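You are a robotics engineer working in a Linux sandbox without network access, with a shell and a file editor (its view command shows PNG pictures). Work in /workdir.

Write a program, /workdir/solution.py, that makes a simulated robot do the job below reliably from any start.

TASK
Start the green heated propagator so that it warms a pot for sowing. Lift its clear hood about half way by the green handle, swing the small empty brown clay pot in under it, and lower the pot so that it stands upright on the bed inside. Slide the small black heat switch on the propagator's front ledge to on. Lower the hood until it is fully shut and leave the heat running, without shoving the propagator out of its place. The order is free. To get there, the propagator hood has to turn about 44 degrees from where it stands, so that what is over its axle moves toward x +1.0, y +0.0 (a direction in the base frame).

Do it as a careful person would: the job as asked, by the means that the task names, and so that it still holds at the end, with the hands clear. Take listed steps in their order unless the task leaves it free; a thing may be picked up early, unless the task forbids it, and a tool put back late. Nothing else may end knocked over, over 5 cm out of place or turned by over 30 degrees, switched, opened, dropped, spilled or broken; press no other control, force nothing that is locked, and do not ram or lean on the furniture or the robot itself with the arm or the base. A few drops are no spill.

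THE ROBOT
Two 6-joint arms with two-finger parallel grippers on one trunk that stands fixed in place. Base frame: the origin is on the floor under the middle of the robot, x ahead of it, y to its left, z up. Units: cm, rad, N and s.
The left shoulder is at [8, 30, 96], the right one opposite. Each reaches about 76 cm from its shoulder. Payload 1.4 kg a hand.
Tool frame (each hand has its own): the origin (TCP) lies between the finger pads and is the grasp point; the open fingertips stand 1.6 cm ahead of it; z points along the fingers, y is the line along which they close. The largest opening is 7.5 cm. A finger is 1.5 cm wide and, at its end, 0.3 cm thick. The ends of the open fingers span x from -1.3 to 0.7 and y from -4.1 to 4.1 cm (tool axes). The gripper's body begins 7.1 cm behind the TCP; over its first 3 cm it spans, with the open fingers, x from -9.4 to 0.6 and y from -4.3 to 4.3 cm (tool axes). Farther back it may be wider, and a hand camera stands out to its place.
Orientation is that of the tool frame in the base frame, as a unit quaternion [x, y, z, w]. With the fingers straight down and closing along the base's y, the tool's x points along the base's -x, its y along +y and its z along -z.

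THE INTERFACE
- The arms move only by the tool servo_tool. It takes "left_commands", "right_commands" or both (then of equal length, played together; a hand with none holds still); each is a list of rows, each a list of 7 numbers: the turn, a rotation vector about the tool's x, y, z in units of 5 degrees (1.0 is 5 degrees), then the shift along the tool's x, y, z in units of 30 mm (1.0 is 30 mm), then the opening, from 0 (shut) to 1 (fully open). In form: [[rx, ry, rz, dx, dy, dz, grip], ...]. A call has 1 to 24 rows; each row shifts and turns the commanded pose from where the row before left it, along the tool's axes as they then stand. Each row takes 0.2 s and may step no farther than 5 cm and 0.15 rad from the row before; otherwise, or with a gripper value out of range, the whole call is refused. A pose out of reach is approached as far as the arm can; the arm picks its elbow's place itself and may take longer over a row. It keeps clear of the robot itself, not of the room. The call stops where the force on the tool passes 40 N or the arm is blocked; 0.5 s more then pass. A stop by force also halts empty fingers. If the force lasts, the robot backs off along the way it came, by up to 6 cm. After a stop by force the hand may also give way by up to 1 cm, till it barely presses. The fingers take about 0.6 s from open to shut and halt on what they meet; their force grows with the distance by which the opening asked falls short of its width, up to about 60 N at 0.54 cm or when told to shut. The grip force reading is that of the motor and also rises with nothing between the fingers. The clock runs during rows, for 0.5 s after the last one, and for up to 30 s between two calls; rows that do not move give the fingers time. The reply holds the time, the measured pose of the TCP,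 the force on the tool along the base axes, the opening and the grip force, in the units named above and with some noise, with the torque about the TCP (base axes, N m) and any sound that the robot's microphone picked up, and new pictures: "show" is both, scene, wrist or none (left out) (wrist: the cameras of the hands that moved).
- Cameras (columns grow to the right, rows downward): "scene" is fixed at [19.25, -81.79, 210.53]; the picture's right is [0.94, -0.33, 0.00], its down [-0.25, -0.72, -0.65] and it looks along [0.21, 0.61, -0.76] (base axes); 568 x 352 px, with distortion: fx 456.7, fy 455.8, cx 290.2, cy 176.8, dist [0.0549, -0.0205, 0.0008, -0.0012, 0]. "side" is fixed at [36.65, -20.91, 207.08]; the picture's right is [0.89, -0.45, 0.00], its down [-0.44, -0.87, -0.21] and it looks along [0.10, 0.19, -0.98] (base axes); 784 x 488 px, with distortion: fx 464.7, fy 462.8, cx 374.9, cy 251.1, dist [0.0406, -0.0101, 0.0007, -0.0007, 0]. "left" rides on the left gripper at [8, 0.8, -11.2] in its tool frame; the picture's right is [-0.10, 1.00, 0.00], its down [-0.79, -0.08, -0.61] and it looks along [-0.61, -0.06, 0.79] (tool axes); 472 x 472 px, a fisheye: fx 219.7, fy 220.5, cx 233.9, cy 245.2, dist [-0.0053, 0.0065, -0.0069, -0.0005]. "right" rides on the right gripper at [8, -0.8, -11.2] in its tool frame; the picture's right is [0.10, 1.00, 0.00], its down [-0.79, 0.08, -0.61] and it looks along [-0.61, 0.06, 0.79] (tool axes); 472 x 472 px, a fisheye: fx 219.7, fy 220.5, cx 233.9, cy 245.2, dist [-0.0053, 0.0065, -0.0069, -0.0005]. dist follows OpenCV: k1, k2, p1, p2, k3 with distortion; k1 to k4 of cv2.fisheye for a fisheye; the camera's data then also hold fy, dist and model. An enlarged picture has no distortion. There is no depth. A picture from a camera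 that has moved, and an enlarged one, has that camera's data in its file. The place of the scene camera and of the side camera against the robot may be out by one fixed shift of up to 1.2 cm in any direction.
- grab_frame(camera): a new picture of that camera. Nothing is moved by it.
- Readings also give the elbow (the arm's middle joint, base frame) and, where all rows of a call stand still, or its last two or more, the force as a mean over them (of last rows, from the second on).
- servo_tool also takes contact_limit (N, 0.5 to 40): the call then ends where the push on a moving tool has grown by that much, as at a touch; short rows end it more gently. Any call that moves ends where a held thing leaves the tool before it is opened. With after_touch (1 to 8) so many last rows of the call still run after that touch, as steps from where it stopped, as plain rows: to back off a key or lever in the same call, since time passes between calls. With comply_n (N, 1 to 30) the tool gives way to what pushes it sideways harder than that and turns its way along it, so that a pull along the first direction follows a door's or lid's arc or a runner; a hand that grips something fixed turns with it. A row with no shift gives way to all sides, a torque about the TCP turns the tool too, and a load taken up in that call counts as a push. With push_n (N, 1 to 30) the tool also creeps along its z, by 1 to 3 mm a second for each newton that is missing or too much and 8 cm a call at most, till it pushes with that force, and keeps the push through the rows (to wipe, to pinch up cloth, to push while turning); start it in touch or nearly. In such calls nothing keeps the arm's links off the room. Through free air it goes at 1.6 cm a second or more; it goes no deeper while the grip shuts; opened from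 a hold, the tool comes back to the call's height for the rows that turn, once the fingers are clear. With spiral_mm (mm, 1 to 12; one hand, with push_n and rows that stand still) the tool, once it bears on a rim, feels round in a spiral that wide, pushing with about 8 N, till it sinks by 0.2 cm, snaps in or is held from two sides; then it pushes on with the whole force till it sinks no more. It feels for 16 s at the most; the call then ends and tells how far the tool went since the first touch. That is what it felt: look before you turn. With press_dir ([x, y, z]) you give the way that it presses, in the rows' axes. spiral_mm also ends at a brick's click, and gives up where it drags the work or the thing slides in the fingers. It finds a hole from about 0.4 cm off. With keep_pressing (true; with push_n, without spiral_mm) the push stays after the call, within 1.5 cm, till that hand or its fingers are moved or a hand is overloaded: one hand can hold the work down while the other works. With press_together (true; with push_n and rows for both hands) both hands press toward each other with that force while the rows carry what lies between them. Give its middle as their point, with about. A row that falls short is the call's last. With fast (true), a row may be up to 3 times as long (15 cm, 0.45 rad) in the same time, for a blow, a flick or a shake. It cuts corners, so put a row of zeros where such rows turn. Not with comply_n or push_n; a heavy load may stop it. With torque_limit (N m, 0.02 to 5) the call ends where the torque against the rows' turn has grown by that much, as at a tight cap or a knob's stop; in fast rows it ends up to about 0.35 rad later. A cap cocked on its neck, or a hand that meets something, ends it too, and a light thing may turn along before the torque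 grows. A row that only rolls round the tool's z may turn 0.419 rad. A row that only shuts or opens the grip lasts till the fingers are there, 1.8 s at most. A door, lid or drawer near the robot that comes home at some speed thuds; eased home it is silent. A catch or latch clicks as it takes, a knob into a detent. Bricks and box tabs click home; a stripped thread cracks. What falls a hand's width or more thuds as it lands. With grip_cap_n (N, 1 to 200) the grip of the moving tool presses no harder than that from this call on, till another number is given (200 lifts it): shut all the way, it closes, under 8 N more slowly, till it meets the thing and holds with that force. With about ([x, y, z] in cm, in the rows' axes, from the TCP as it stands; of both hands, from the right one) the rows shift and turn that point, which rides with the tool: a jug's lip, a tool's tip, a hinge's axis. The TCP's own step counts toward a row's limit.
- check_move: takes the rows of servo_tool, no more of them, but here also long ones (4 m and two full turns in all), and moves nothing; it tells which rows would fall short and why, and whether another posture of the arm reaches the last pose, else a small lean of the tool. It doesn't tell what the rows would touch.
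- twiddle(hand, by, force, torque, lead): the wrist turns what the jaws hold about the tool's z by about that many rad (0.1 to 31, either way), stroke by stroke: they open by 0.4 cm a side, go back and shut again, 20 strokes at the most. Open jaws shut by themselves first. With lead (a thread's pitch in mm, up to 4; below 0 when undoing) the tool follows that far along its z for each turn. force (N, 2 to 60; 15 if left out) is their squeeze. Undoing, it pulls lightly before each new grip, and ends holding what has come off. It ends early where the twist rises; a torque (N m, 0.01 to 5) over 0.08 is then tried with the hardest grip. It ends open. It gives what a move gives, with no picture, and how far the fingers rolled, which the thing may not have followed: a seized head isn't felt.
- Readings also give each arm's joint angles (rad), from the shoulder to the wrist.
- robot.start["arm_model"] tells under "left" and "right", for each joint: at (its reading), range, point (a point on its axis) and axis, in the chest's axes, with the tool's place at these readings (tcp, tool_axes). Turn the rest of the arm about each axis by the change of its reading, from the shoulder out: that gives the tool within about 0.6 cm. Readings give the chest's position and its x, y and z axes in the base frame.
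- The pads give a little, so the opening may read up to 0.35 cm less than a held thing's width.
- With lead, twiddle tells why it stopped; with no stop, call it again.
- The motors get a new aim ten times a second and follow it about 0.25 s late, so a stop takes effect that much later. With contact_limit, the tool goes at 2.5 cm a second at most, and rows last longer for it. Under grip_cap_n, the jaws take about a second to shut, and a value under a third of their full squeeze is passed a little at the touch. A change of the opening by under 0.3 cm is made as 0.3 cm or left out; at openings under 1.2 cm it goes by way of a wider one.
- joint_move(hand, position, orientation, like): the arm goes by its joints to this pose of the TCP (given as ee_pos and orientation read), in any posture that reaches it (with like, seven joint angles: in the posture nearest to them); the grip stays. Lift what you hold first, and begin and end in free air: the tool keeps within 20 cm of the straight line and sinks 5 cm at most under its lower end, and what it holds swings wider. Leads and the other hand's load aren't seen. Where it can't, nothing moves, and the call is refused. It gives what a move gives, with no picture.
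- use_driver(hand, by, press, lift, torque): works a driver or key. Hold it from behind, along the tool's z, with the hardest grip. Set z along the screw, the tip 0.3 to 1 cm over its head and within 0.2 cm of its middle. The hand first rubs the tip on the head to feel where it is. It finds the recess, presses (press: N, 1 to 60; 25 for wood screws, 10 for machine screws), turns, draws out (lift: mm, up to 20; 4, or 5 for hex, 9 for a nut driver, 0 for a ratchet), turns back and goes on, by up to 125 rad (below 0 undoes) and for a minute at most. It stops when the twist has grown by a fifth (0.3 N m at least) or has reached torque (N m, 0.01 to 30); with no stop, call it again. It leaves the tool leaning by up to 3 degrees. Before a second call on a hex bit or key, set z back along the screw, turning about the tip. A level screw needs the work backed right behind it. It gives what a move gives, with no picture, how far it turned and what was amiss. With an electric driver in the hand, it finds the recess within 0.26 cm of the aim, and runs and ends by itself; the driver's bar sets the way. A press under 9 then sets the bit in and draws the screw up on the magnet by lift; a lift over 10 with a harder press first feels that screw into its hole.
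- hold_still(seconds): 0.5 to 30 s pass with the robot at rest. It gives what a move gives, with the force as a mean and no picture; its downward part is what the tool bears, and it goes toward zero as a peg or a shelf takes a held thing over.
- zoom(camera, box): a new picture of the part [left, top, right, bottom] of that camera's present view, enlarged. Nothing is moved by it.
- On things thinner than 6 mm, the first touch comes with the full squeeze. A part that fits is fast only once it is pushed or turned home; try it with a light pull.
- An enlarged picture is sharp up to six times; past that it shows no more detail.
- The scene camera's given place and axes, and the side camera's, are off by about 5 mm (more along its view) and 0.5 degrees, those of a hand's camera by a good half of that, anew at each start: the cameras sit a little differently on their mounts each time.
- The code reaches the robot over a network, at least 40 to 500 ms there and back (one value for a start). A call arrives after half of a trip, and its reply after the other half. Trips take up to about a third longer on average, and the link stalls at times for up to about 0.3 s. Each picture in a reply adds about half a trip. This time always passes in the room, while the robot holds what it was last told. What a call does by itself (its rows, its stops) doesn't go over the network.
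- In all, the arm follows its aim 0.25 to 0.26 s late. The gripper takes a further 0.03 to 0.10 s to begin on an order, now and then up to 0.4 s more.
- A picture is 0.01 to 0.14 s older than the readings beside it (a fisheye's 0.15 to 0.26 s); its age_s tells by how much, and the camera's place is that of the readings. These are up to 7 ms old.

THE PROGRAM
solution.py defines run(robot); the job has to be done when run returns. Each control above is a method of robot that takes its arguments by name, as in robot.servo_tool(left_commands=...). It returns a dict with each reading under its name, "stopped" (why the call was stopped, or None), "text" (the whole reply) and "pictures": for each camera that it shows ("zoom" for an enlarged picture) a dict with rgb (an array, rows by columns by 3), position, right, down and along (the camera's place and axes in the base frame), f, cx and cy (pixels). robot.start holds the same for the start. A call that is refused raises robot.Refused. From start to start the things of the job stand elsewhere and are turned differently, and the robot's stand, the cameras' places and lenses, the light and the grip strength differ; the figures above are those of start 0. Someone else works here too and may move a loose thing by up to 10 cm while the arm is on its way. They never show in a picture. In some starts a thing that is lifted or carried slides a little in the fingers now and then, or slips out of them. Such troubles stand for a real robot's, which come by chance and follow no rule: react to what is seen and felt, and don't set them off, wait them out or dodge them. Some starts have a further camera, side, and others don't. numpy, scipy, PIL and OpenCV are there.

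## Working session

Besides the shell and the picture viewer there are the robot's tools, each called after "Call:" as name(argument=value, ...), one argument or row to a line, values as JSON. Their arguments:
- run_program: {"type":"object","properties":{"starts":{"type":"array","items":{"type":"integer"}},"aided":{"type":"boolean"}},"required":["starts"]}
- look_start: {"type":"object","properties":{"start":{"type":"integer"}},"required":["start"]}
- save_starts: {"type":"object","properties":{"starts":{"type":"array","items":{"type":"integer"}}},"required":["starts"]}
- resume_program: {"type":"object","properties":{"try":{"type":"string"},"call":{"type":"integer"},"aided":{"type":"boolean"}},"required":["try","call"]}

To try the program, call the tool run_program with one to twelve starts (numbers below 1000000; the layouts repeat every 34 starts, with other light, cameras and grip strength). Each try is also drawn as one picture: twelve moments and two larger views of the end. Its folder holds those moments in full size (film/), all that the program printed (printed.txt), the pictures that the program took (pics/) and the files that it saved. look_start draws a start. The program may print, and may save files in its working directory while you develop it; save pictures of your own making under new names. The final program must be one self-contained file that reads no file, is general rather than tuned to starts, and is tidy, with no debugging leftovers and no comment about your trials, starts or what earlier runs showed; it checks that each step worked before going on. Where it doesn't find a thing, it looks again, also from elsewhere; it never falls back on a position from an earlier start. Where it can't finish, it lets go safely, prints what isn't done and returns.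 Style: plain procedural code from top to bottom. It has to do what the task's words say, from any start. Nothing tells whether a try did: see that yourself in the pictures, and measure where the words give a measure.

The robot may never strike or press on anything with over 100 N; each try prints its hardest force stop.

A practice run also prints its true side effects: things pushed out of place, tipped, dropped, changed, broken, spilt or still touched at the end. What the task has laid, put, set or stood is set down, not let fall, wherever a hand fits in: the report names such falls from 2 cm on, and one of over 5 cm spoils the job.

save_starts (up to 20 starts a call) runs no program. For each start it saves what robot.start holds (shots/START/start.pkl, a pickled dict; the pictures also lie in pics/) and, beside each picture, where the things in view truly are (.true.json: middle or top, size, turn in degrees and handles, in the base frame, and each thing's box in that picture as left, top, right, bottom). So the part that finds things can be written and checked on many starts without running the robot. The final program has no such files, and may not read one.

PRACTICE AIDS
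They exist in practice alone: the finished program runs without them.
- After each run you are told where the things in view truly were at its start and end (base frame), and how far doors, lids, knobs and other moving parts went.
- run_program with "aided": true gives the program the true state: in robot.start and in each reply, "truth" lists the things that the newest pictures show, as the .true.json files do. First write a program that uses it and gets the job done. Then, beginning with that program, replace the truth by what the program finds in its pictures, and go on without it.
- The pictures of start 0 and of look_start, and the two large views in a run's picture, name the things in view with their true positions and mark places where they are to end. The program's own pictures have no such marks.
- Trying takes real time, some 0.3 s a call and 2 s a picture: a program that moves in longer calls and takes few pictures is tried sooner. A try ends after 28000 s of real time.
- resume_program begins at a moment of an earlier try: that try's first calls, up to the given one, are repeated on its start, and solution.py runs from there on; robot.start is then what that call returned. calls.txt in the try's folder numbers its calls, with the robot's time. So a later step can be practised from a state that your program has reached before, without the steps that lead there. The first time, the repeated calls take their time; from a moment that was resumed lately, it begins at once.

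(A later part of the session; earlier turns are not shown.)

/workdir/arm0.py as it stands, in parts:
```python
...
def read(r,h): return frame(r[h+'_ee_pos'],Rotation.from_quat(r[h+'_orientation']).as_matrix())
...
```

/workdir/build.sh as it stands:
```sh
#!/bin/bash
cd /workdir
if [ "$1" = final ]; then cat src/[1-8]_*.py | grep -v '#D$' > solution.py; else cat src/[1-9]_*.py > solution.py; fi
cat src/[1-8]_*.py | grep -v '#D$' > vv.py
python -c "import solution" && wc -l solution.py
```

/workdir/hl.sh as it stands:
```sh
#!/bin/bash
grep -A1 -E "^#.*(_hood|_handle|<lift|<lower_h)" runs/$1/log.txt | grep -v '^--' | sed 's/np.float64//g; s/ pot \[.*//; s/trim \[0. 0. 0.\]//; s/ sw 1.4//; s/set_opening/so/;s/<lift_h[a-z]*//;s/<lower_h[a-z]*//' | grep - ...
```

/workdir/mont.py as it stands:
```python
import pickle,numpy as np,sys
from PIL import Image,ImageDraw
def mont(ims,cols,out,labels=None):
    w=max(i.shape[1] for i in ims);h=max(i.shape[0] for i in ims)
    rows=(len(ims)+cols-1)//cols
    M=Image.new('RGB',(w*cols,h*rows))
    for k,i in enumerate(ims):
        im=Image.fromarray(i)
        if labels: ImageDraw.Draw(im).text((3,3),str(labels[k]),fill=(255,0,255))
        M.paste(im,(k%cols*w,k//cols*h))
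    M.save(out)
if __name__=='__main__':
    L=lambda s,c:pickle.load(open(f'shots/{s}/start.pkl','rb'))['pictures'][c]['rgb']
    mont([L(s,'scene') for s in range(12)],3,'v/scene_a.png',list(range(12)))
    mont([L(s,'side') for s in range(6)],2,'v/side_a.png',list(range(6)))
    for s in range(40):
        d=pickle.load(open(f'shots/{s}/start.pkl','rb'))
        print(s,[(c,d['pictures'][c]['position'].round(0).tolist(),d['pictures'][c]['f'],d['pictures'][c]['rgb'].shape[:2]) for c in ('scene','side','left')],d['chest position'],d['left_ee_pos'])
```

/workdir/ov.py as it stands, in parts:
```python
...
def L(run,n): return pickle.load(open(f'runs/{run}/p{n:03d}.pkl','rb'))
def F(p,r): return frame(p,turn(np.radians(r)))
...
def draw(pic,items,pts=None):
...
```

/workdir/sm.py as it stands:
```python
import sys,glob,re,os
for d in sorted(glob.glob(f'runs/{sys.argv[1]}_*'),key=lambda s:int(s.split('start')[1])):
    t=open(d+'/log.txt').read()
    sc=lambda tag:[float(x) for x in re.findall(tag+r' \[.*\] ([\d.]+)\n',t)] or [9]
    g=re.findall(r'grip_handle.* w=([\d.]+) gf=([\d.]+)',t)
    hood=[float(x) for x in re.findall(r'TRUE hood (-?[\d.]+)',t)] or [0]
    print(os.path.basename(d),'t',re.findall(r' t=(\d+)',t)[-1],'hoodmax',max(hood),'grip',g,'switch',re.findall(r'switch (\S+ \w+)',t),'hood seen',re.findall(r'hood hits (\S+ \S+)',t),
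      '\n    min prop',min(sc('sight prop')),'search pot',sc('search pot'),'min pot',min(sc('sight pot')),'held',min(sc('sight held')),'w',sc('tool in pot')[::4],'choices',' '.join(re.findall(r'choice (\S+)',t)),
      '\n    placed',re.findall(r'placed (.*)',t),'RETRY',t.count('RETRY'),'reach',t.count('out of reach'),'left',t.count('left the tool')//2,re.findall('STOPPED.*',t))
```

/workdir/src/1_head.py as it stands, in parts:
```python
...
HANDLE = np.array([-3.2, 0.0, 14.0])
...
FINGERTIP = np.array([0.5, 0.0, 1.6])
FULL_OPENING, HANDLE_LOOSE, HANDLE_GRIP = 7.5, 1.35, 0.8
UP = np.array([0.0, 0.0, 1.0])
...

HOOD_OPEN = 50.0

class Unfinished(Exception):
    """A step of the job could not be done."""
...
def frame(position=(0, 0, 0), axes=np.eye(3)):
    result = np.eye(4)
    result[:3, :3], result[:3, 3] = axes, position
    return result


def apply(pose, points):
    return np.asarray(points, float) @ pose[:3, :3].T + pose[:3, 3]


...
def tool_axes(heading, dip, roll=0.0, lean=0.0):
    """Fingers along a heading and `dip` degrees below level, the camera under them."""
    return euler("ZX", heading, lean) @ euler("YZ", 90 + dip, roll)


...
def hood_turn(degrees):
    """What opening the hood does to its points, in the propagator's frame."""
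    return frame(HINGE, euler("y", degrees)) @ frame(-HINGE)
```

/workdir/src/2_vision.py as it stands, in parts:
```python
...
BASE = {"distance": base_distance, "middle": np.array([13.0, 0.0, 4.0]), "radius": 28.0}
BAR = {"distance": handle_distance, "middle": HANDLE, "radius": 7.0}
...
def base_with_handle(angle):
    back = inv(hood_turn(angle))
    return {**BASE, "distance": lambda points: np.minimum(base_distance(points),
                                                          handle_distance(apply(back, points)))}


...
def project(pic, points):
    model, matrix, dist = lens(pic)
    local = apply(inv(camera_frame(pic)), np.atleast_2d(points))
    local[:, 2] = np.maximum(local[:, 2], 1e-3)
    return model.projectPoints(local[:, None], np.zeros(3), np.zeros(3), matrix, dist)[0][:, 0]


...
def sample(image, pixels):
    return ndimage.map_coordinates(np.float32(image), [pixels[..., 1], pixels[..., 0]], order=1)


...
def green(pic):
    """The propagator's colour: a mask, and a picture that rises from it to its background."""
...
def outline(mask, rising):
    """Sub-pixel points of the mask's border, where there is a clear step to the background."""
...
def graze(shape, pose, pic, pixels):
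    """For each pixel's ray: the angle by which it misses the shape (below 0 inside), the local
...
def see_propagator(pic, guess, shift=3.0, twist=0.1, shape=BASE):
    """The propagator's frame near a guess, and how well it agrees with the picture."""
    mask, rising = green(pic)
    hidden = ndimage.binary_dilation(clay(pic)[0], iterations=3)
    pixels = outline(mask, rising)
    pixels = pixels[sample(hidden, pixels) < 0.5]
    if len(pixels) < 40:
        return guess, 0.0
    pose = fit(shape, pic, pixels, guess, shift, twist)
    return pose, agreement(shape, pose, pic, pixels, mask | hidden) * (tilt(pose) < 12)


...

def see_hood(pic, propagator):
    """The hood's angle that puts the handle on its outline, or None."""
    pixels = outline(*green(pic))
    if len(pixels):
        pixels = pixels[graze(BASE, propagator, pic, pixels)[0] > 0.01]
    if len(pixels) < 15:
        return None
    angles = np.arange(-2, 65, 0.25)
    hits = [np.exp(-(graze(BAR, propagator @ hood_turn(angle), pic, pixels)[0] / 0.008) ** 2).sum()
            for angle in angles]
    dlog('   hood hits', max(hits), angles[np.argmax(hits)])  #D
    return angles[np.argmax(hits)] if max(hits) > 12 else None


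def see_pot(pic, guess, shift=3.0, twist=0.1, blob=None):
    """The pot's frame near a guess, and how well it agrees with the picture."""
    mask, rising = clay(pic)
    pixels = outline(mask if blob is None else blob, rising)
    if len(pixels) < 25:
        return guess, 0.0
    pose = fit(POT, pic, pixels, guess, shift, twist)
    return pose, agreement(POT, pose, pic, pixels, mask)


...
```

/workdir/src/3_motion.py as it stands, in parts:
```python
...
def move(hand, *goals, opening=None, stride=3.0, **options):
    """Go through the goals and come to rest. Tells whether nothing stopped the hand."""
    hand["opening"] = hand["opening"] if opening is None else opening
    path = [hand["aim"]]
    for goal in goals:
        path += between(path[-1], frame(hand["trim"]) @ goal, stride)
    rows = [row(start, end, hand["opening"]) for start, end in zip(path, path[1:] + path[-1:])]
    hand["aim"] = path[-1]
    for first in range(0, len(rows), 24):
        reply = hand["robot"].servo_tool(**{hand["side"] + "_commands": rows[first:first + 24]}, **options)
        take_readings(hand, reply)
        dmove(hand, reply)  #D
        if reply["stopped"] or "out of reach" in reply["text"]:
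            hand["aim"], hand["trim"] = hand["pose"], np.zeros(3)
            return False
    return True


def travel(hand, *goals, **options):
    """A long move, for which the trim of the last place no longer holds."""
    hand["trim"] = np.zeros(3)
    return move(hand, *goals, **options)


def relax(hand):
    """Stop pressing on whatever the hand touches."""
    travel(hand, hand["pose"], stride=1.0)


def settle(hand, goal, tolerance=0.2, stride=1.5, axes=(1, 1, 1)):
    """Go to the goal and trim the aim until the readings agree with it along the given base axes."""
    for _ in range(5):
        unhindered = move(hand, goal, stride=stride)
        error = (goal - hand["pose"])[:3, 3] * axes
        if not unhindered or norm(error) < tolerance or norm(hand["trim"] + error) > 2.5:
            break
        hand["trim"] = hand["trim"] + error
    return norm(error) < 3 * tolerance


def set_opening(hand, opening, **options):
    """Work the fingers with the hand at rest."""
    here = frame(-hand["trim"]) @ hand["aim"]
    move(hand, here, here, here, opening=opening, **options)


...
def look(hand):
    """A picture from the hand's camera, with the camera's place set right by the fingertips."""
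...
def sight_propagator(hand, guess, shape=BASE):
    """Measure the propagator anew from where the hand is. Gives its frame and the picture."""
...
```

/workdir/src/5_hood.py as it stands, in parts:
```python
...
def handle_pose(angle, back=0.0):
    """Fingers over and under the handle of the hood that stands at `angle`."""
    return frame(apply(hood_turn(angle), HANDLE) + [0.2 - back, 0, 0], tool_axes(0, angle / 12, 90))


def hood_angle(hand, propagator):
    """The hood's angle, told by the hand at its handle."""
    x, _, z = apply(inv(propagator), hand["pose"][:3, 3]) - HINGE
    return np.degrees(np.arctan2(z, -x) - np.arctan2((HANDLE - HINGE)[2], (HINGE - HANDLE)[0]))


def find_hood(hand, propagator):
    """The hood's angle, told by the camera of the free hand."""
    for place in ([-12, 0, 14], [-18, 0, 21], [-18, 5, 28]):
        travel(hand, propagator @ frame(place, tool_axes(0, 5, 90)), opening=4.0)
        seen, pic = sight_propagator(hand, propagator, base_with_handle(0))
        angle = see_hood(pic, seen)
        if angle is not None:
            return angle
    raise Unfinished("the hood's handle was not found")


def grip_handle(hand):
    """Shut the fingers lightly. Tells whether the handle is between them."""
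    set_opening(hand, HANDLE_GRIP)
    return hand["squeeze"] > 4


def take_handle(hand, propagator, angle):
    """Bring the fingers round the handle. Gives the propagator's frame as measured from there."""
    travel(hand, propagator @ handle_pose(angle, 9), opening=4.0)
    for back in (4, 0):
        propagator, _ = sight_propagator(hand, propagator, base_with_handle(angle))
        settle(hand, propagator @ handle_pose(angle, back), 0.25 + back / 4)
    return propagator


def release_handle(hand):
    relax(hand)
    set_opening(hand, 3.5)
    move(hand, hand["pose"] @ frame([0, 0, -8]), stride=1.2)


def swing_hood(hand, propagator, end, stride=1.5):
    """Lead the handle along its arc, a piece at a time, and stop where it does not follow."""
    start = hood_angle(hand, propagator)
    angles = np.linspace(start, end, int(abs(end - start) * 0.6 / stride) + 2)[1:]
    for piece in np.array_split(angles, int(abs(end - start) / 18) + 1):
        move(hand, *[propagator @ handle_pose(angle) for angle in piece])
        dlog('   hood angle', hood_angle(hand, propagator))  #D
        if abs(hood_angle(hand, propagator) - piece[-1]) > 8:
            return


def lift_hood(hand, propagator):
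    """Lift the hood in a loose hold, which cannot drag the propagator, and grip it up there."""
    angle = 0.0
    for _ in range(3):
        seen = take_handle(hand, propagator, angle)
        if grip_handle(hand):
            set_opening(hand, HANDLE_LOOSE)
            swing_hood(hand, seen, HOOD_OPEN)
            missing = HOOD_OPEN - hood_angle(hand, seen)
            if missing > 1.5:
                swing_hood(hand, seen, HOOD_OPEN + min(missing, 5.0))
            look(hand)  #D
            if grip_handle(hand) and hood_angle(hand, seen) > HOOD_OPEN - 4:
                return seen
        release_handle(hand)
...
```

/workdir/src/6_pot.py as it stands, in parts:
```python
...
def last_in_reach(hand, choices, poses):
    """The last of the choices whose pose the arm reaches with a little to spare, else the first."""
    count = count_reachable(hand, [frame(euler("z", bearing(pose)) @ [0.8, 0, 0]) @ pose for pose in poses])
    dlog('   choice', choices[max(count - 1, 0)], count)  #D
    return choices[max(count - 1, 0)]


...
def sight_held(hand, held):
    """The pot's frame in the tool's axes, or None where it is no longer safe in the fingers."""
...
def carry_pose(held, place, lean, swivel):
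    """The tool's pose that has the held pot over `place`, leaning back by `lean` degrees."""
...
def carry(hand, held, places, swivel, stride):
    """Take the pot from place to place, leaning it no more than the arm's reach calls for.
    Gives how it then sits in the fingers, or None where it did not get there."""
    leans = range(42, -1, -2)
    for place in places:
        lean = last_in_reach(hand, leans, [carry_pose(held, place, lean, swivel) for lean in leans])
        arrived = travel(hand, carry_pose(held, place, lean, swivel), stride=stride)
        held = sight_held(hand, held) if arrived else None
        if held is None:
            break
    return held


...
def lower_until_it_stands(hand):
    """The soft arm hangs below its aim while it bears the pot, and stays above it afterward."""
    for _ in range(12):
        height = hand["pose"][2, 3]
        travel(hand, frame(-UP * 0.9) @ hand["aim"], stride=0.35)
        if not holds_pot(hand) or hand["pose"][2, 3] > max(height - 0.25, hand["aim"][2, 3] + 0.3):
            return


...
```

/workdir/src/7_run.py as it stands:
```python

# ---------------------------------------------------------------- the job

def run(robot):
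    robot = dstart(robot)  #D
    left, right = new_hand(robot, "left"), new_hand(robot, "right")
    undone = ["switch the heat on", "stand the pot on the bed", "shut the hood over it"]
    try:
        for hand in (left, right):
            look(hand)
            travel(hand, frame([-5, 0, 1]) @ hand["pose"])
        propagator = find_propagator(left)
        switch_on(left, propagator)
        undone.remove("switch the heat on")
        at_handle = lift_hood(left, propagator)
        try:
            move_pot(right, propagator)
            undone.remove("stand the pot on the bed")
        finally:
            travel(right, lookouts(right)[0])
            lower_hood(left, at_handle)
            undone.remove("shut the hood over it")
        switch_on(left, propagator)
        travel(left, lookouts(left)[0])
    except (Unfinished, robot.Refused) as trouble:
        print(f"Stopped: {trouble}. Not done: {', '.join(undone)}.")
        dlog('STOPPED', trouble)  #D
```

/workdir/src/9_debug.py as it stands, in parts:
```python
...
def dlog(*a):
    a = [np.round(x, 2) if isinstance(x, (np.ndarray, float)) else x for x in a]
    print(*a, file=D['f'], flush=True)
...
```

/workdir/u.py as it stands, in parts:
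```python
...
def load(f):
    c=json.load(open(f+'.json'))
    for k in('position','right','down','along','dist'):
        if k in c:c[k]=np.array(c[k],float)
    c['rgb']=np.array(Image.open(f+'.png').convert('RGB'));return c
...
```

```bash
cd /workdir && cat > cr.py <<'E'
import sys,pickle,numpy as np,cv2
from mont import mont
# cr.py runidx cols scale x0 y0 x1 y1 s:n ...
r=sys.argv[1];cols=int(sys.argv[2]);sc=float(sys.argv[3]);x0,y0,x1,y1=map(int,sys.argv[4:8]);ims=[];names=[]
for a in sys.argv[8:]:
    s,n=a.split(':');p=pickle.load(open(f'runs/{r}_start{s}/p{int(n):03d}.pkl','rb'))
    im=np.ascontiguousarray(p['pic']['rgb'][::-1,::-1][y0:y1,x0:x1]);im=(255*(im/255.)**.7).astype('u1')
    ims.append(cv2.resize(im,None,fx=sc,fy=sc,interpolation=cv2.INTER_CUBIC));names.append(a)
mont(ims,cols,'v/a.png',names)
E
python cr.py 013 3 2.2 130 110 340 340 0:39 0:55 4:37 9:71 15:71 0:49; ./hl.sh 013_start4 | tail -22;  ./hl.sh 013_start9 | tail -22
```

```text
      TRUE hood 32.8 prop [69.3, 23.0, 90.7] 0.0
#36 t=46 l swing_hood at [ 71.82  21.68 123.63] lag [-0.26  0.89  0.42] trim [ 0.3  0.  -0.2] F=[-2  0  2] w=1.33 gf=0.4   
      TRUE hood 49.3 prop [69.3, 23.0, 90.7] 0.0
#38 t=48 l so<grip_handle at [ 71.8   21.79 123.87] lag [-0.28  1.    0.66] trim [ 0.3  0.  -0.2] F=[3 0 4] w=1.08 gf=23.1   
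      TRUE hood 49.4 prop [69.3, 23.0, 90.7] 0.0
#121 t=151 l swing_hood at [ 65.44  21.75 119.23] lag [0.16 0.49 0.71] trim [ 0.3  0.  -0.2] F=[ 4 -2  2] w=0.99 gf=16.7   
      TRUE hood 36.2 prop [69.3, 23.0, 90.7] 0.0
#122 t=153 l swing_hood at [ 60.58  21.79 113.5 ] lag [0.13 0.04 0.26] trim [ 0.3  0.  -0.2] F=[ 2 -1  1] w=0.9 gf=13.5   
      TRUE hood 23.5 prop [69.3, 23.0, 90.7] 0.0
#123 t=155 l swing_hood at [ 56.88  21.92 106.16] lag [ 0.05 -0.38 -0.9 ] trim [ 0.3  0.  -0.2] F=[2 0 0] w=0.87 gf=4.8   
      TRUE hood 9.6 prop [69.3, 23.0, 90.7] 0.0
#124 t=157 l so at [ 56.88  21.95 106.06] lag [ 0.05 -0.35 -1.  ] trim [ 0.3  0.  -0.2] F=[ 2 -1  0] w=1.4 gf=0.6   
      TRUE hood 9.0 prop [69.3, 23.0, 90.7] 0.0
#125 t=158 l swing_hood at [ 55.15  22.46 102.24] lag [-0.03 -0.23 -0.36] trim [ 0.3  0.  -0.2] F=[0 1 1] w=1.4 gf=0.2   
      TRUE hood 2.4 prop [69.3, 23.0, 90.7] 0.0
#126 t=161 l swing_hood at [ 54.49  22.8  100.37] lag [ 0.23 -0.23  1.83] trim [ 0.3  0.  -0.2] F=[ 2 -1  4] w=1.4 gf=0.8   
      TRUE hood -0.0 prop [69.3, 23.0, 90.7] 0.0
#127 t=163 l travel<relax<release_handle at [ 54.49  22.8  100.45] lag [0.   0.   0.08]  F=[ 1 -1  0] w=1.36 gf=0.0   
#128 t=164 l so<release_handle at [ 54.49  22.79 100.45] lag [ 0.   -0.01  0.08]  F=[1 0 1] w=3.47 gf=0.2   
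#129 t=166 l release_handle at [46.68 23.   99.77] lag [ 0.18  0.05 -0.39]  F=[ 3 -1 -3] w=3.47 gf=0.1   
#130 t=168 l travel<find_hood at [ 45.23  23.16 100.29] lag [-0.05  0.22 -0.48]  F=[ 0  1 -3] w=3.97 gf=0.1   
   sight prop [57.2  23.35 86.23] [ 4.5  1.6 -1. ] 0.86
#69 t=88 l so at [ 66.55  18.16 123.51] lag [-0.32 -0.04  0.26] trim [ 0.3 -0.  -0.4] F=[-4  1  0] w=1.36 gf=0.0   
#70 t=89 l swing_hood at [ 68.8   18.1  124.35] lag [-0.29 -0.12 -0.41] trim [ 0.3 -0.  -0.4] F=[-12   4  -6] w=1.36 gf=0.1   
      TRUE hood 46.2 prop [68.9, 18.0, 90.7] 0.0
#72 t=90 l so<grip_handle at [ 68.88  18.12 124.14] lag [-0.21 -0.1  -0.62] trim [ 0.3 -0.  -0.4] F=[-8  2 -5] w=0.82 gf=5.1   
      TRUE hood 46.3 prop [68.9, 18.0, 90.7] 0.0
#140 t=168 l swing_hood at [ 62.38  17.85 118.72] lag [-0.02 -0.29 -0.57] trim [ 0.3 -0.  -0.4] F=[ 4 -2  2] w=0.78 gf=4.7   
      TRUE hood 32.2 prop [68.9, 18.0, 90.7] 0.0
#141 t=170 l swing_hood at [ 58.21  18.   115.46] lag [ 0.08 -0.08  1.71] trim [ 0.3 -0.  -0.4] F=[ 9 -1  0] w=0.78 gf=3.5   
      TRUE hood 25.1 prop [67.5, 18.2, 90.7] -1.0
#142 t=172 l swing_hood at [ 54.59  18.09 111.99] lag [-0.49  0.08  4.54] trim [ 0.3 -0.  -0.4] F=[4 0 2] w=0.78 gf=4.3   
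      TRUE hood 18.3 prop [66.2, 18.1, 90.7] -1.0
#143 t=173 l so at [ 54.16  18.25 111.35] lag [-0.92  0.24  3.9 ] trim [ 0.3 -0.  -0.4] F=[-1 -1  2] w=1.36 gf=0.1   
      TRUE hood 16.7 prop [66.2, 18.1, 90.7] -1.0
#144 t=175 l swing_hood at [ 52.68  18.29 104.54] lag [-1.09  0.33  1.67] trim [ 0.3 -0.  -0.4] F=[-4  1  3] w=1.36 gf=0.1   
      TRUE hood 4.4 prop [67.3, 18.1, 90.7] -1.0
#145 t=179 l swing_hood at [ 52.31  18.13 101.44] lag [-0.84  0.21  2.7 ] trim [ 0.3 -0.  -0.4] F=[-1  0  7] w=1.44 gf=3.5   
      TRUE hood -0.0 prop [67.6, 18.1, 90.7] -1.0
#146 t=181 l travel<relax<release_handle at [ 51.78  18.19 101.61] lag [-0.53  0.06  0.17]  F=[ 3 -1 -2] w=1.4 gf=0.3   
#147 t=183 l so<release_handle at [ 51.78  18.23 101.64] lag [-0.53  0.1   0.2 ]  F=[0 1 1] w=3.47 gf=0.0   
#148 t=185 l release_handle at [ 43.26  18.07 100.37] lag [-0.57 -0.05 -0.39]  F=[ 2 -1 -3] w=3.47 gf=0.1   
#149 t=186 l travel<find_hood at [43.16 18.05 99.94] lag [-0.87  0.14 -0.5 ]  F=[ 0  1 -5] w=3.98 gf=0.1   
   sight prop [55.85 18.02 86.87] [-2.2 -2.1 -3.1] 0.76
```

View /workdir/v/a.png

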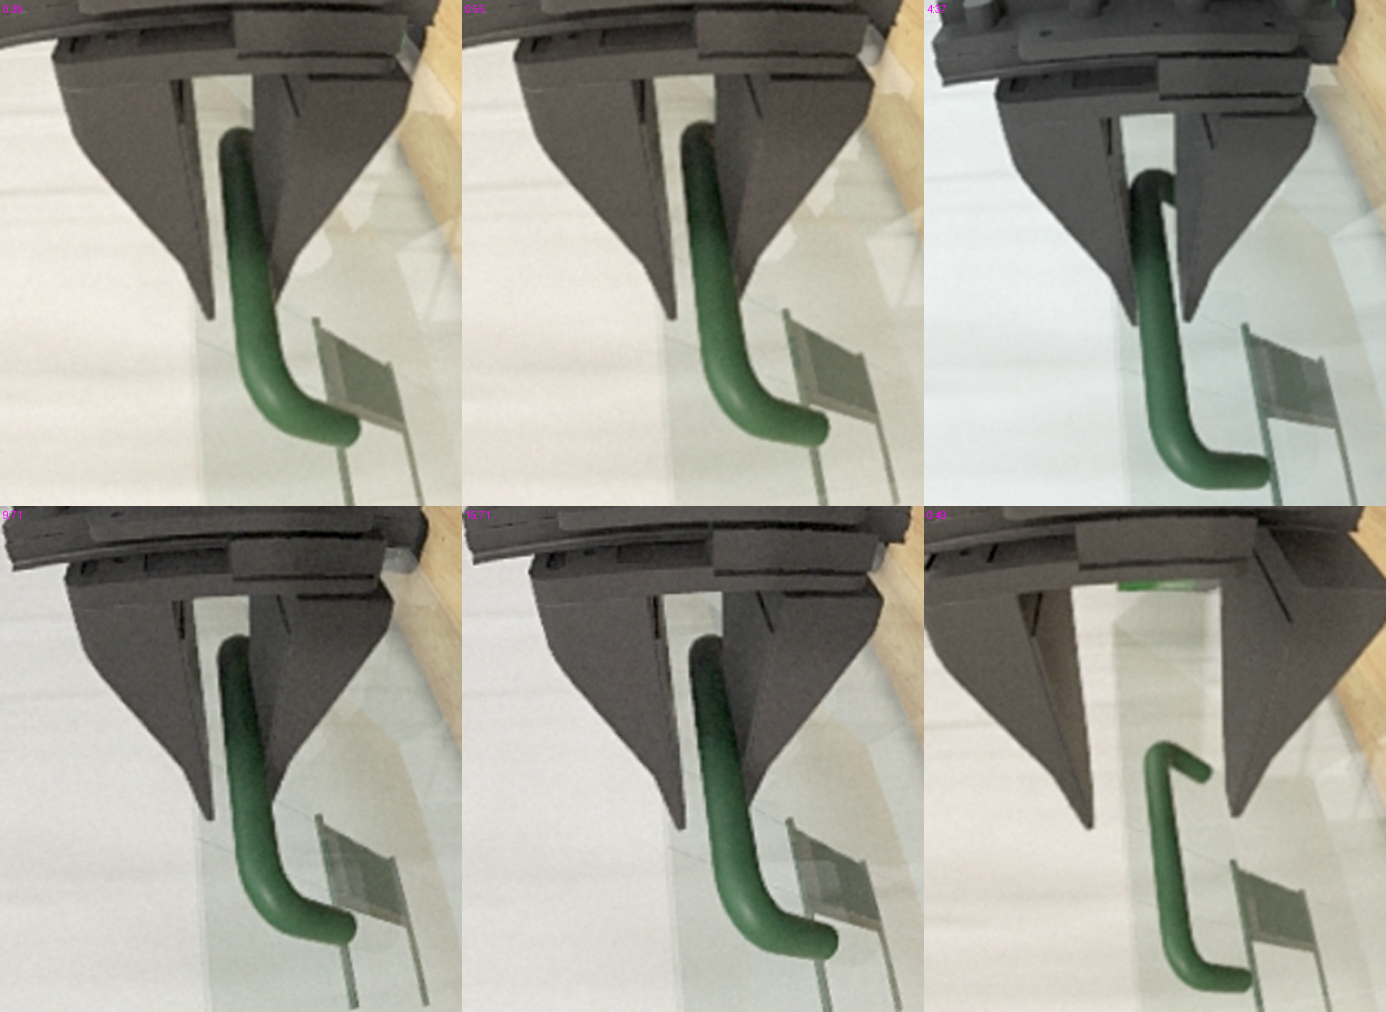

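```bash
cd /workdir && for s in 28 10; do grep -E -A1 "release_handle|find_hood|hood hits" runs/013_start$s/log.txt | grep -E "TRUE|hits|sight prop|pic left sight_propagator<find" | sed 's/ sw .*//' ; done; grep -h "out of reach" runs/013_*/log.txt | sed 's/trim.*gf=//' | cut -c1-330; grep -B22 RETRY runs/013_start4/log.txt | sed 's/trim.*F=//' | cut -c1-200
```

```text
      TRUE hood 47.8
      TRUE hood 46.2
#44 pic left sight_propagator<find_hood<lift_hood 
   sight prop [56.41 22.61 86.26] [-2.9  1.1  1.9] 0.91
   hood hits 49.43 39.5
#56 pic left sight_propagator<find_hood<lift_hood 
   sight prop [56.4  22.61 86.25] [-3.   1.1  1.9] 0.86
   hood hits 44.01 47.0
      TRUE hood 46.4
      TRUE hood 41.0
#72 pic left sight_propagator<find_hood<lift_hood 
   sight prop [56.43 22.6  86.22] [-2.9  1.   1.9] 0.9
   hood hits 63.97 46.0
      TRUE hood 48.7
      TRUE hood 48.6
      TRUE hood 47.8
#50 pic left sight_propagator<find_hood<lift_hood 
   sight prop [56.33 33.22 86.96] [0.5 0.3 1.4] 0.85
   hood hits 43.33 48.75
      TRUE hood 47.2
#66 pic left sight_propagator<find_hood<lift_hood 
   sight prop [56.35 33.38 86.94] [0.4 0.3 1.6] 0.84
   hood hits 46.46 48.25
      TRUE hood 45.9
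#82 pic left sight_propagator<find_hood<lift_hood 
   sight prop [56.34 33.43 86.96] [0.8 0.3 1.6] 0.8
   hood hits 45.57 38.5
#112 t=180 l release_handle<lower_hood at [ 51.92  23.19 108.26] lag [7.48 0.17 2.82] 0.0  ['left hand out of reach, approached as far as the arm can: row 1 (row 1: joint 4 at its end (1 is at the shoulder); short by 1.1 cm and 0.017 rad)'] 
#149 t=185 l release_handle<lower_hood at [ 46.93  26.05 100.69] lag [ 2.68 -0.05 -0.07] 0.0  ['left hand out of reach, approached as far as the arm can: row 6 (row 6: joint 4 at its end (1 is at the shoulder); short by 0.8 cm and 0.0 rad)'] 
#62 t=73 r travel<carry<bring_pot<move_pot at [ 67.18 -11.66 102.41] lag [-0.26 -0.5  -3.4 ] 56.1  ['right hand out of reach, approached as far as the arm can: row 5 (row 5: the arm is stretched; short by 0.9 cm and 0.017 rad)'] 
   tool in pot [ 0.3  -3.17  6.13] [ 4.6 38.6  1.6] 0.84
   check right hand would fall short: row 20, 21, 22 (row 20: the arm is stretched; short by 0.5 cm and 0.07 rad; no clear posture reaches the last pose from h
   choice 6 19
#62 t=73 r travel<carry<bring_pot<move_pot at [ 67.18 -11.66 102.41] lag [-0.26 -0.5  -3.4 ] [ 3  2 -2] w=0.84 gf=56.1  ['right hand out of reach, approached as far as the arm can: row 5 (row 5: the a
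      TRUE hood 49.5 sw 1.4 prop [69.3, 23.0, 90.7] 0.0 pot [66.3, -8.3, 100.0] tilt 2
#63 t=78 r travel<move_pot at [ 55.2  -36.81 105.09] lag [ 1.42  3.43 11.23] [ 5 -1  0] w=0.84 gf=56.2   
      TRUE hood 49.5 sw 1.4 prop [69.3, 23.0, 90.7] 0.0 pot [55.6, -33.5, 102.8] tilt 3
#64 t=82 r travel<move_pot at [ 53.88 -39.9   94.78] lag [0.1  0.34 0.92] [-1 -1  1] w=0.84 gf=56.5   
      TRUE hood 49.5 sw 1.4 prop [69.3, 23.0, 90.7] 0.0 pot [54.4, -36.8, 92.6] tilt 3
#65 t=83 r travel<lower_until_it_stands<let_go_of_p at [ 53.87 -39.89  93.87] lag [0.09 0.35 0.91] [0 0 1] w=0.84 gf=55.9   
      TRUE hood 49.5 sw 1.4 prop [69.3, 23.0, 90.7] 0.0 pot [54.4, -36.8, 91.7] tilt 3
#66 t=84 r travel<lower_until_it_stands<let_go_of_p at [ 53.9  -39.9   92.99] lag [0.12 0.34 0.93] [ 0  0 -1] w=0.84 gf=56.0   
      TRUE hood 49.5 sw 1.4 prop [69.3, 23.0, 90.7] 0.0 pot [54.5, -36.8, 90.8] tilt 4
#67 t=86 r travel<lower_until_it_stands<let_go_of_p at [ 54.37 -39.98  92.88] lag [0.59 0.26 1.72] [-1  0  2] w=0.84 gf=56.1   
      TRUE hood 49.5 sw 1.4 prop [69.3, 23.0, 90.7] 0.0 pot [55.0, -36.9, 90.8] tilt 5
#68 t=87 r travel<relax<let_go_of_pot<move_pot at [ 54.43 -39.76  93.  ] lag [0.06 0.22 0.12] [ 1 -1 -2] w=0.84 gf=55.8   
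      TRUE hood 49.5 sw 1.4 prop [69.3, 23.0, 90.7] 0.0 pot [55.1, -36.6, 90.8] tilt 5
#69 t=89 r set_opening<let_go_of_pot<move_pot at [ 54.83 -39.76  93.4 ] lag [0.46 0.22 0.52] [ 3 -2 -1] w=1.64 gf=0.1   
      TRUE hood 49.5 sw 1.4 prop [69.3, 23.0, 90.7] 0.0 pot [55.4, -36.4, 90.5] tilt 0
#70 t=90 r set_opening<let_go_of_pot<move_pot at [ 54.84 -39.71  93.45] lag [0.47 0.27 0.57] [ 0  0 -1] w=3.22 gf=0.1   
#71 t=93 r let_go_of_pot<move_pot at [ 51.09 -38.98 100.58] lag [0.34 0.27 0.29] [ 0  0 -3] w=3.22 gf=0.0   
#72 t=95 r let_go_of_pot<move_pot at [ 46.38 -38.67 104.61] lag [0.53 0.03 0.91] [3 0 0] w=3.22 gf=0.0   
RETRY
```

```bash
cd /workdir && python - <<'E'
p='src/1_head.py';s=open(p).read()
s=s.replace("FULL_OPENING, HANDLE_LOOSE, HANDLE_GRIP = 7.5, 1.35, 0.8","FULL_OPENING = 7.5").replace("HOOD_OPEN = 50.0","HOOD_OPEN = 47.0")
open(p,'w').write(s)
p='src/2_vision.py';s=open(p).read()
a=s.index('def see_hood');b=s.index('def see_pot')
s=s[:a]+'''def see_hood(pic, propagator):
    """The hood's angle that puts the handle on its colour and outline, or None."""
    mask, rising = green(pic)
    pixels = outline(mask, rising)
    angles, scores = np.arange(-2, 65, 0.25), []
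    along = [[0, y, 0] for y in np.arange(-3.5, 3.6)] + [[x, y, 0] for x in (1, 2, 2.8) for y in (-4.5, 4.5)]
    for angle in angles:
        hood = propagator @ hood_turn(angle)
        hits = np.exp(-(graze(BAR, hood, pic, pixels)[0] / 0.008) ** 2).sum()
        scores.append(hits * sample(mask, project(pic, apply(hood, HANDLE + along))).mean() ** 2)
    dlog('   hood hits', max(scores), angles[np.argmax(scores)])  #D
    return angles[np.argmax(scores)] if max(scores) > 15 else None


'''+s[b:]
s=s.replace('''    pixels = outline(mask, rising)
    angles, scores''','''    pixels = outline(mask, rising)
    pixels = pixels[graze(BASE, propagator, pic, pixels)[0] > 0.01]
    if len(pixels) < 15:
        return None
    angles, scores''')
open(p,'w').write(s)
p='src/3_motion.py';s=open(p).read()
s=s.replace('''        if reply["stopped"] or "out of reach" in reply["text"]:
            hand["aim"], hand["trim"] = hand["pose"], np.zeros(3)
            return False
    return True
''','''        if reply["stopped"]:
            break
        if "out of reach" in reply["text"]:
            last = path[min(first + 24, len(path) - 1)]
            hand["aim"] = frame((hand["pose"] - last)[:3, 3] * [1, 1, 0]) @ last
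            return False
    astray = hand["opening"] > 3 and norm((hand["pose"] - hand["aim"])[:3, 3]) > 1.8
    if reply["stopped"] or astray:
        dlog('RESYNC', astray)  #D
        hand["aim"], hand["trim"] = hand["pose"], np.zeros(3)
        return False
    return True
''')
s=s.replace("def settle(hand, goal, tolerance=0.2, stride=1.5, axes=(1, 1, 1)):","def settle(hand, goal, tolerance=0.2, stride=1.5):").replace(" along the given base axes","").replace('[:3, 3] * axes','[:3, 3]')
open(p,'w').write(s)
p='src/5_hood.py';s=open(p).read()
s=s.replace("tool_axes(0, angle / 12, 90)","tool_axes(0, 4, 90)").replace("tool_axes(0, 5, 90)","tool_axes(0, 8, 90)").replace("[0.2 - back, 0, 0]","[-back, 0, 0]")
a=s.index('def grip_handle')
s=s[:a]+'''def take_handle(hand, propagator, angle):
    """Grip the handle lightly. Gives the propagator's frame as measured from there."""
    travel(hand, propagator @ handle_pose(angle, 8), opening=4.0)
    for back in (4, 0):
        propagator, _ = sight_propagator(hand, propagator, base_with_handle(angle))
        settle(hand, propagator @ handle_pose(angle, back), 0.25 + back / 4)
    set_opening(hand, 0.7)
    return propagator


def release_handle(hand, propagator):
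    relax(hand)
    set_opening(hand, 3.5)
    move(hand, propagator @ handle_pose(hood_angle(hand, propagator), 8), stride=1.2)


def swing_hood(hand, propagator, end, stride):
    """Lead the handle along its arc. Tells whether it followed all the way.
    The wrist gives up and down, and the arm would drag the propagator if that were not trimmed."""
    start = hood_angle(hand, propagator)
    for angle in np.linspace(start, end, int(abs(end - start) / min(5, 8 * stride)) + 2)[1:]:
        goal = propagator @ handle_pose(angle)
        move(hand, goal, stride=stride)
        if hand["squeeze"] < 3 or abs(hood_angle(hand, propagator) - angle) > 8:
            return False
        hand["trim"][2] = np.clip(hand["trim"][2] + 0.7 * (goal - hand["pose"])[2, 3], -4, 6)
    return True


def lift_hood(hand, propagator):
    """Lift the hood half way and keep hold of it. Gives the propagator's frame for that hold."""
    angle = 0.0
    for _ in range(3):
        seen = take_handle(hand, propagator, angle)
        if swing_hood(hand, seen, HOOD_OPEN, 1.0):
            look(hand)  #D
            return seen
        release_handle(hand, seen)
        angle = find_hood(hand, propagator)
    raise Unfinished("the hood did not come up")


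def lower_hood(hand, propagator, seen):
    """Lead the handle down, ease the hood home, let go and see that it is shut."""
    for attempt in range(3):
        if attempt:
            seen = take_handle(hand, propagator, angle)
        if hood_angle(hand, seen) < 6 or swing_hood(hand, seen, 5, 1.0):
            swing_hood(hand, seen, -2 - 2 * attempt, 0.3)
        look(hand)  #D
        release_handle(hand, seen)
        angle = find_hood(hand, propagator)
        if angle < 0.9:
            return
    raise Unfinished("the hood did not shut")

'''
open(p,'w').write(s)
p='src/7_run.py';s=open(p).read()
s=s.replace("lower_hood(left, at_handle)","lower_hood(left, propagator, at_handle)")
open(p,'w').write(s)
p='src/6_pot.py';s=open(p).read()
s=s.replace("[0.8, 0, 0]","[1.4, 0, 0]")
s=s.replace('''        arrived = travel(hand, carry_pose(held, place, lean, swivel), stride=stride)
        held = sight_held(hand, held) if arrived else None
        if held is None:
            break
    return held
''','''        travel(hand, carry_pose(held, place, lean, swivel), stride=stride)
        held = sight_held(hand, held)
        if held is None or norm((hand["pose"] @ held - place)[:2, 3]) > 3:
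            return None
    return held
''')
s=s.replace('''"""The soft arm hangs below its aim while it bears the pot, and stays above it afterward."""''','''"""Lower the aim until the hand stays above it."""''')
open(p,'w').write(s)
E
./build.sh; cat > t9.py <<'E'
from ov import *
import re,glob,time
ims=[];names=[]
for s in (0,10,15,28,9,4):
    run=f'013_start{s}';txt=open(f'runs/{run}/log.txt').read()
    for n,p,r in re.findall(r'#(\d+) pic left sight_propagator<find_hood.*\n(?:.*TRUE.*\n)?   sight prop \[(.*?)\] \[(.*?)\]',txt):
        d=L(run,int(n));pic=d['pic'];Q=F(np.array(p.split(),float),np.array(r.split(),float));a=see_hood(pic,Q)
        print(s,n,a,d['T']['propagator hood']['now'])
        if s in (28,10): ims.append(draw(pic,[(BAR,Q@hood_turn(a or 0))],outline(*green(pic))));names.append(f'{s}:{n}')
mont(ims,3,'v/a.png',names)
E
python t9.py
```

```text
878 solution.py
0 45 47.0 46.8
0 114 0.0 -0.0
10 50 None 47.8
10 66 48.0 47.2
10 82 None 45.9
15 45 46.75 45.9
15 61 47.25 47.3
15 151 1.5 -0.0
28 44 None 46.2
28 56 None 46.2
28 72 43.0 41.0
9 45 46.5 46.6
9 61 45.5 44.3
9 150 1.5 -0.0
4 131 0.0 -0.0
```

View /workdir/v/a.png

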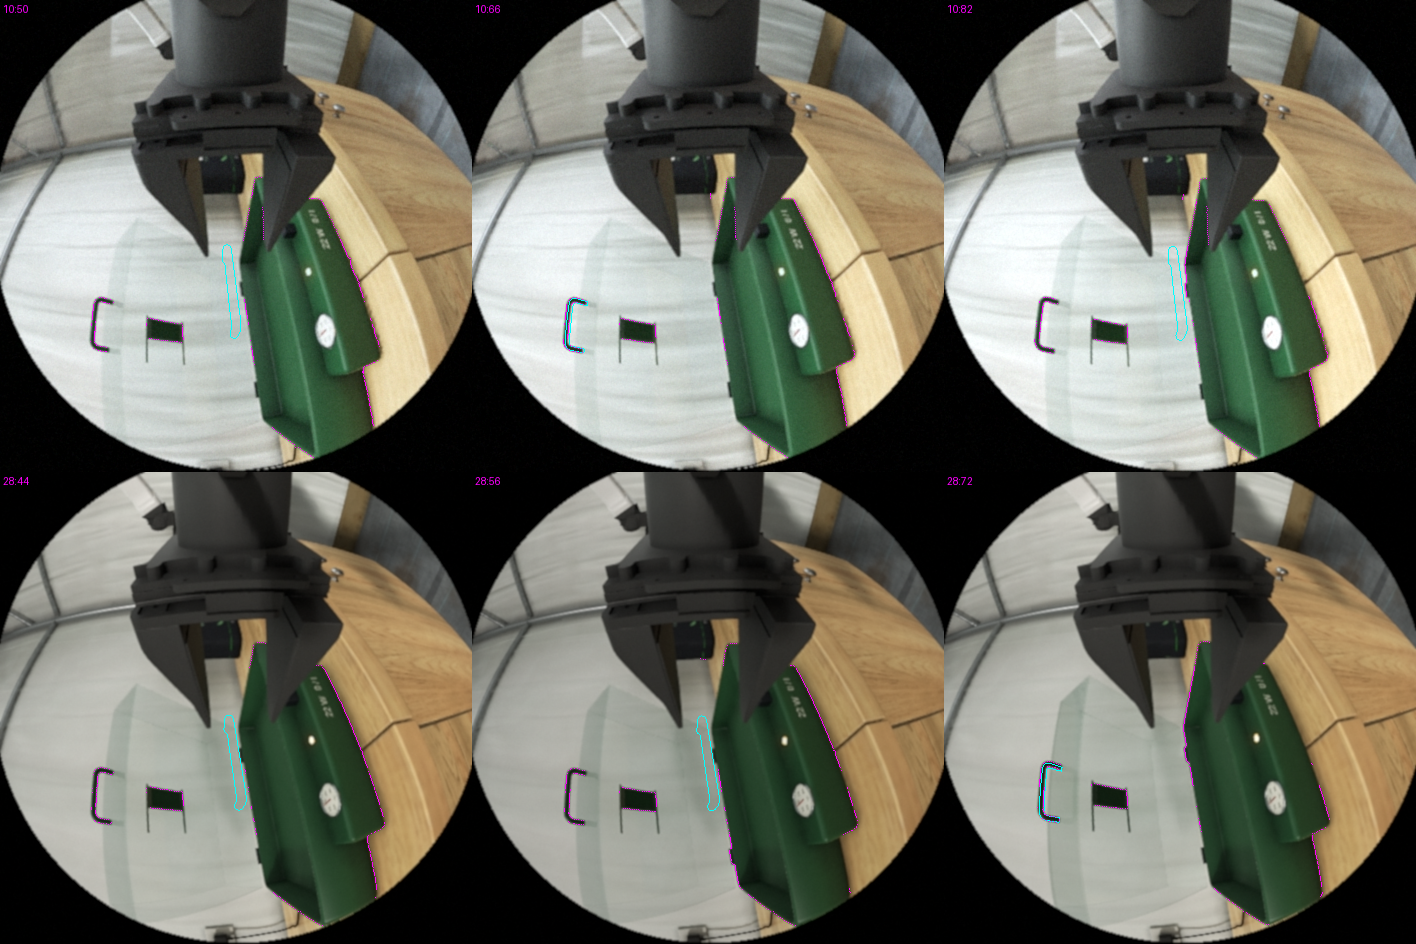

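```bash
cd /workdir && python - <<'E'
p='src/2_vision.py';s=open(p).read()
a=s.index('def see_hood');b=s.index('def see_pot')
s=s[:a]+'''def see_hood(pic, propagator):
    """The hood's angle that puts the handle on its outline, or None."""
    pixels = outline(*green(pic))
    pixels = pixels[graze(BASE, propagator, pic, pixels)[0] > 0.01]
    if len(pixels) < 20:
        return None
    angles = np.arange(-2, 65, 0.25)
    hits = [np.exp(-(graze(BAR, propagator @ hood_turn(angle), pic, pixels)[0] / 0.008) ** 2).sum()
            for angle in angles]
    dlog('   hood hits', max(hits), angles[np.argmax(hits)])  #D
    return angles[np.argmax(hits)] if max(hits) > 20 else None


'''+s[b:]
open(p,'w').write(s)
p='src/5_hood.py';s=open(p).read()
a=s.index('def find_hood');b=s.index('def take_handle')
s=s[:a]+'''def find_hood(hand, propagator):
    """The hood's angle, as the free hand sees it from the handle's height."""
    angle = 0.0
    for _ in range(4):
        travel(hand, propagator @ handle_pose(angle, 8 + angle / 8), opening=4.0)
        seen, pic = sight_propagator(hand, propagator, base_with_handle(angle))
        expected, angle = angle, see_hood(pic, seen)
        if angle is None:
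            angle = (expected + 20) % 60
        elif abs(angle - expected) < 5:
            return angle
    raise Unfinished("the hood's handle was not found")


'''+s[b:]
open(p,'w').write(s)
E
sed -i "s/grip_handle.\* w=/set_opening<take_handle.* w=/" sm.py; ./build.sh
```

```text
877 solution.py
```

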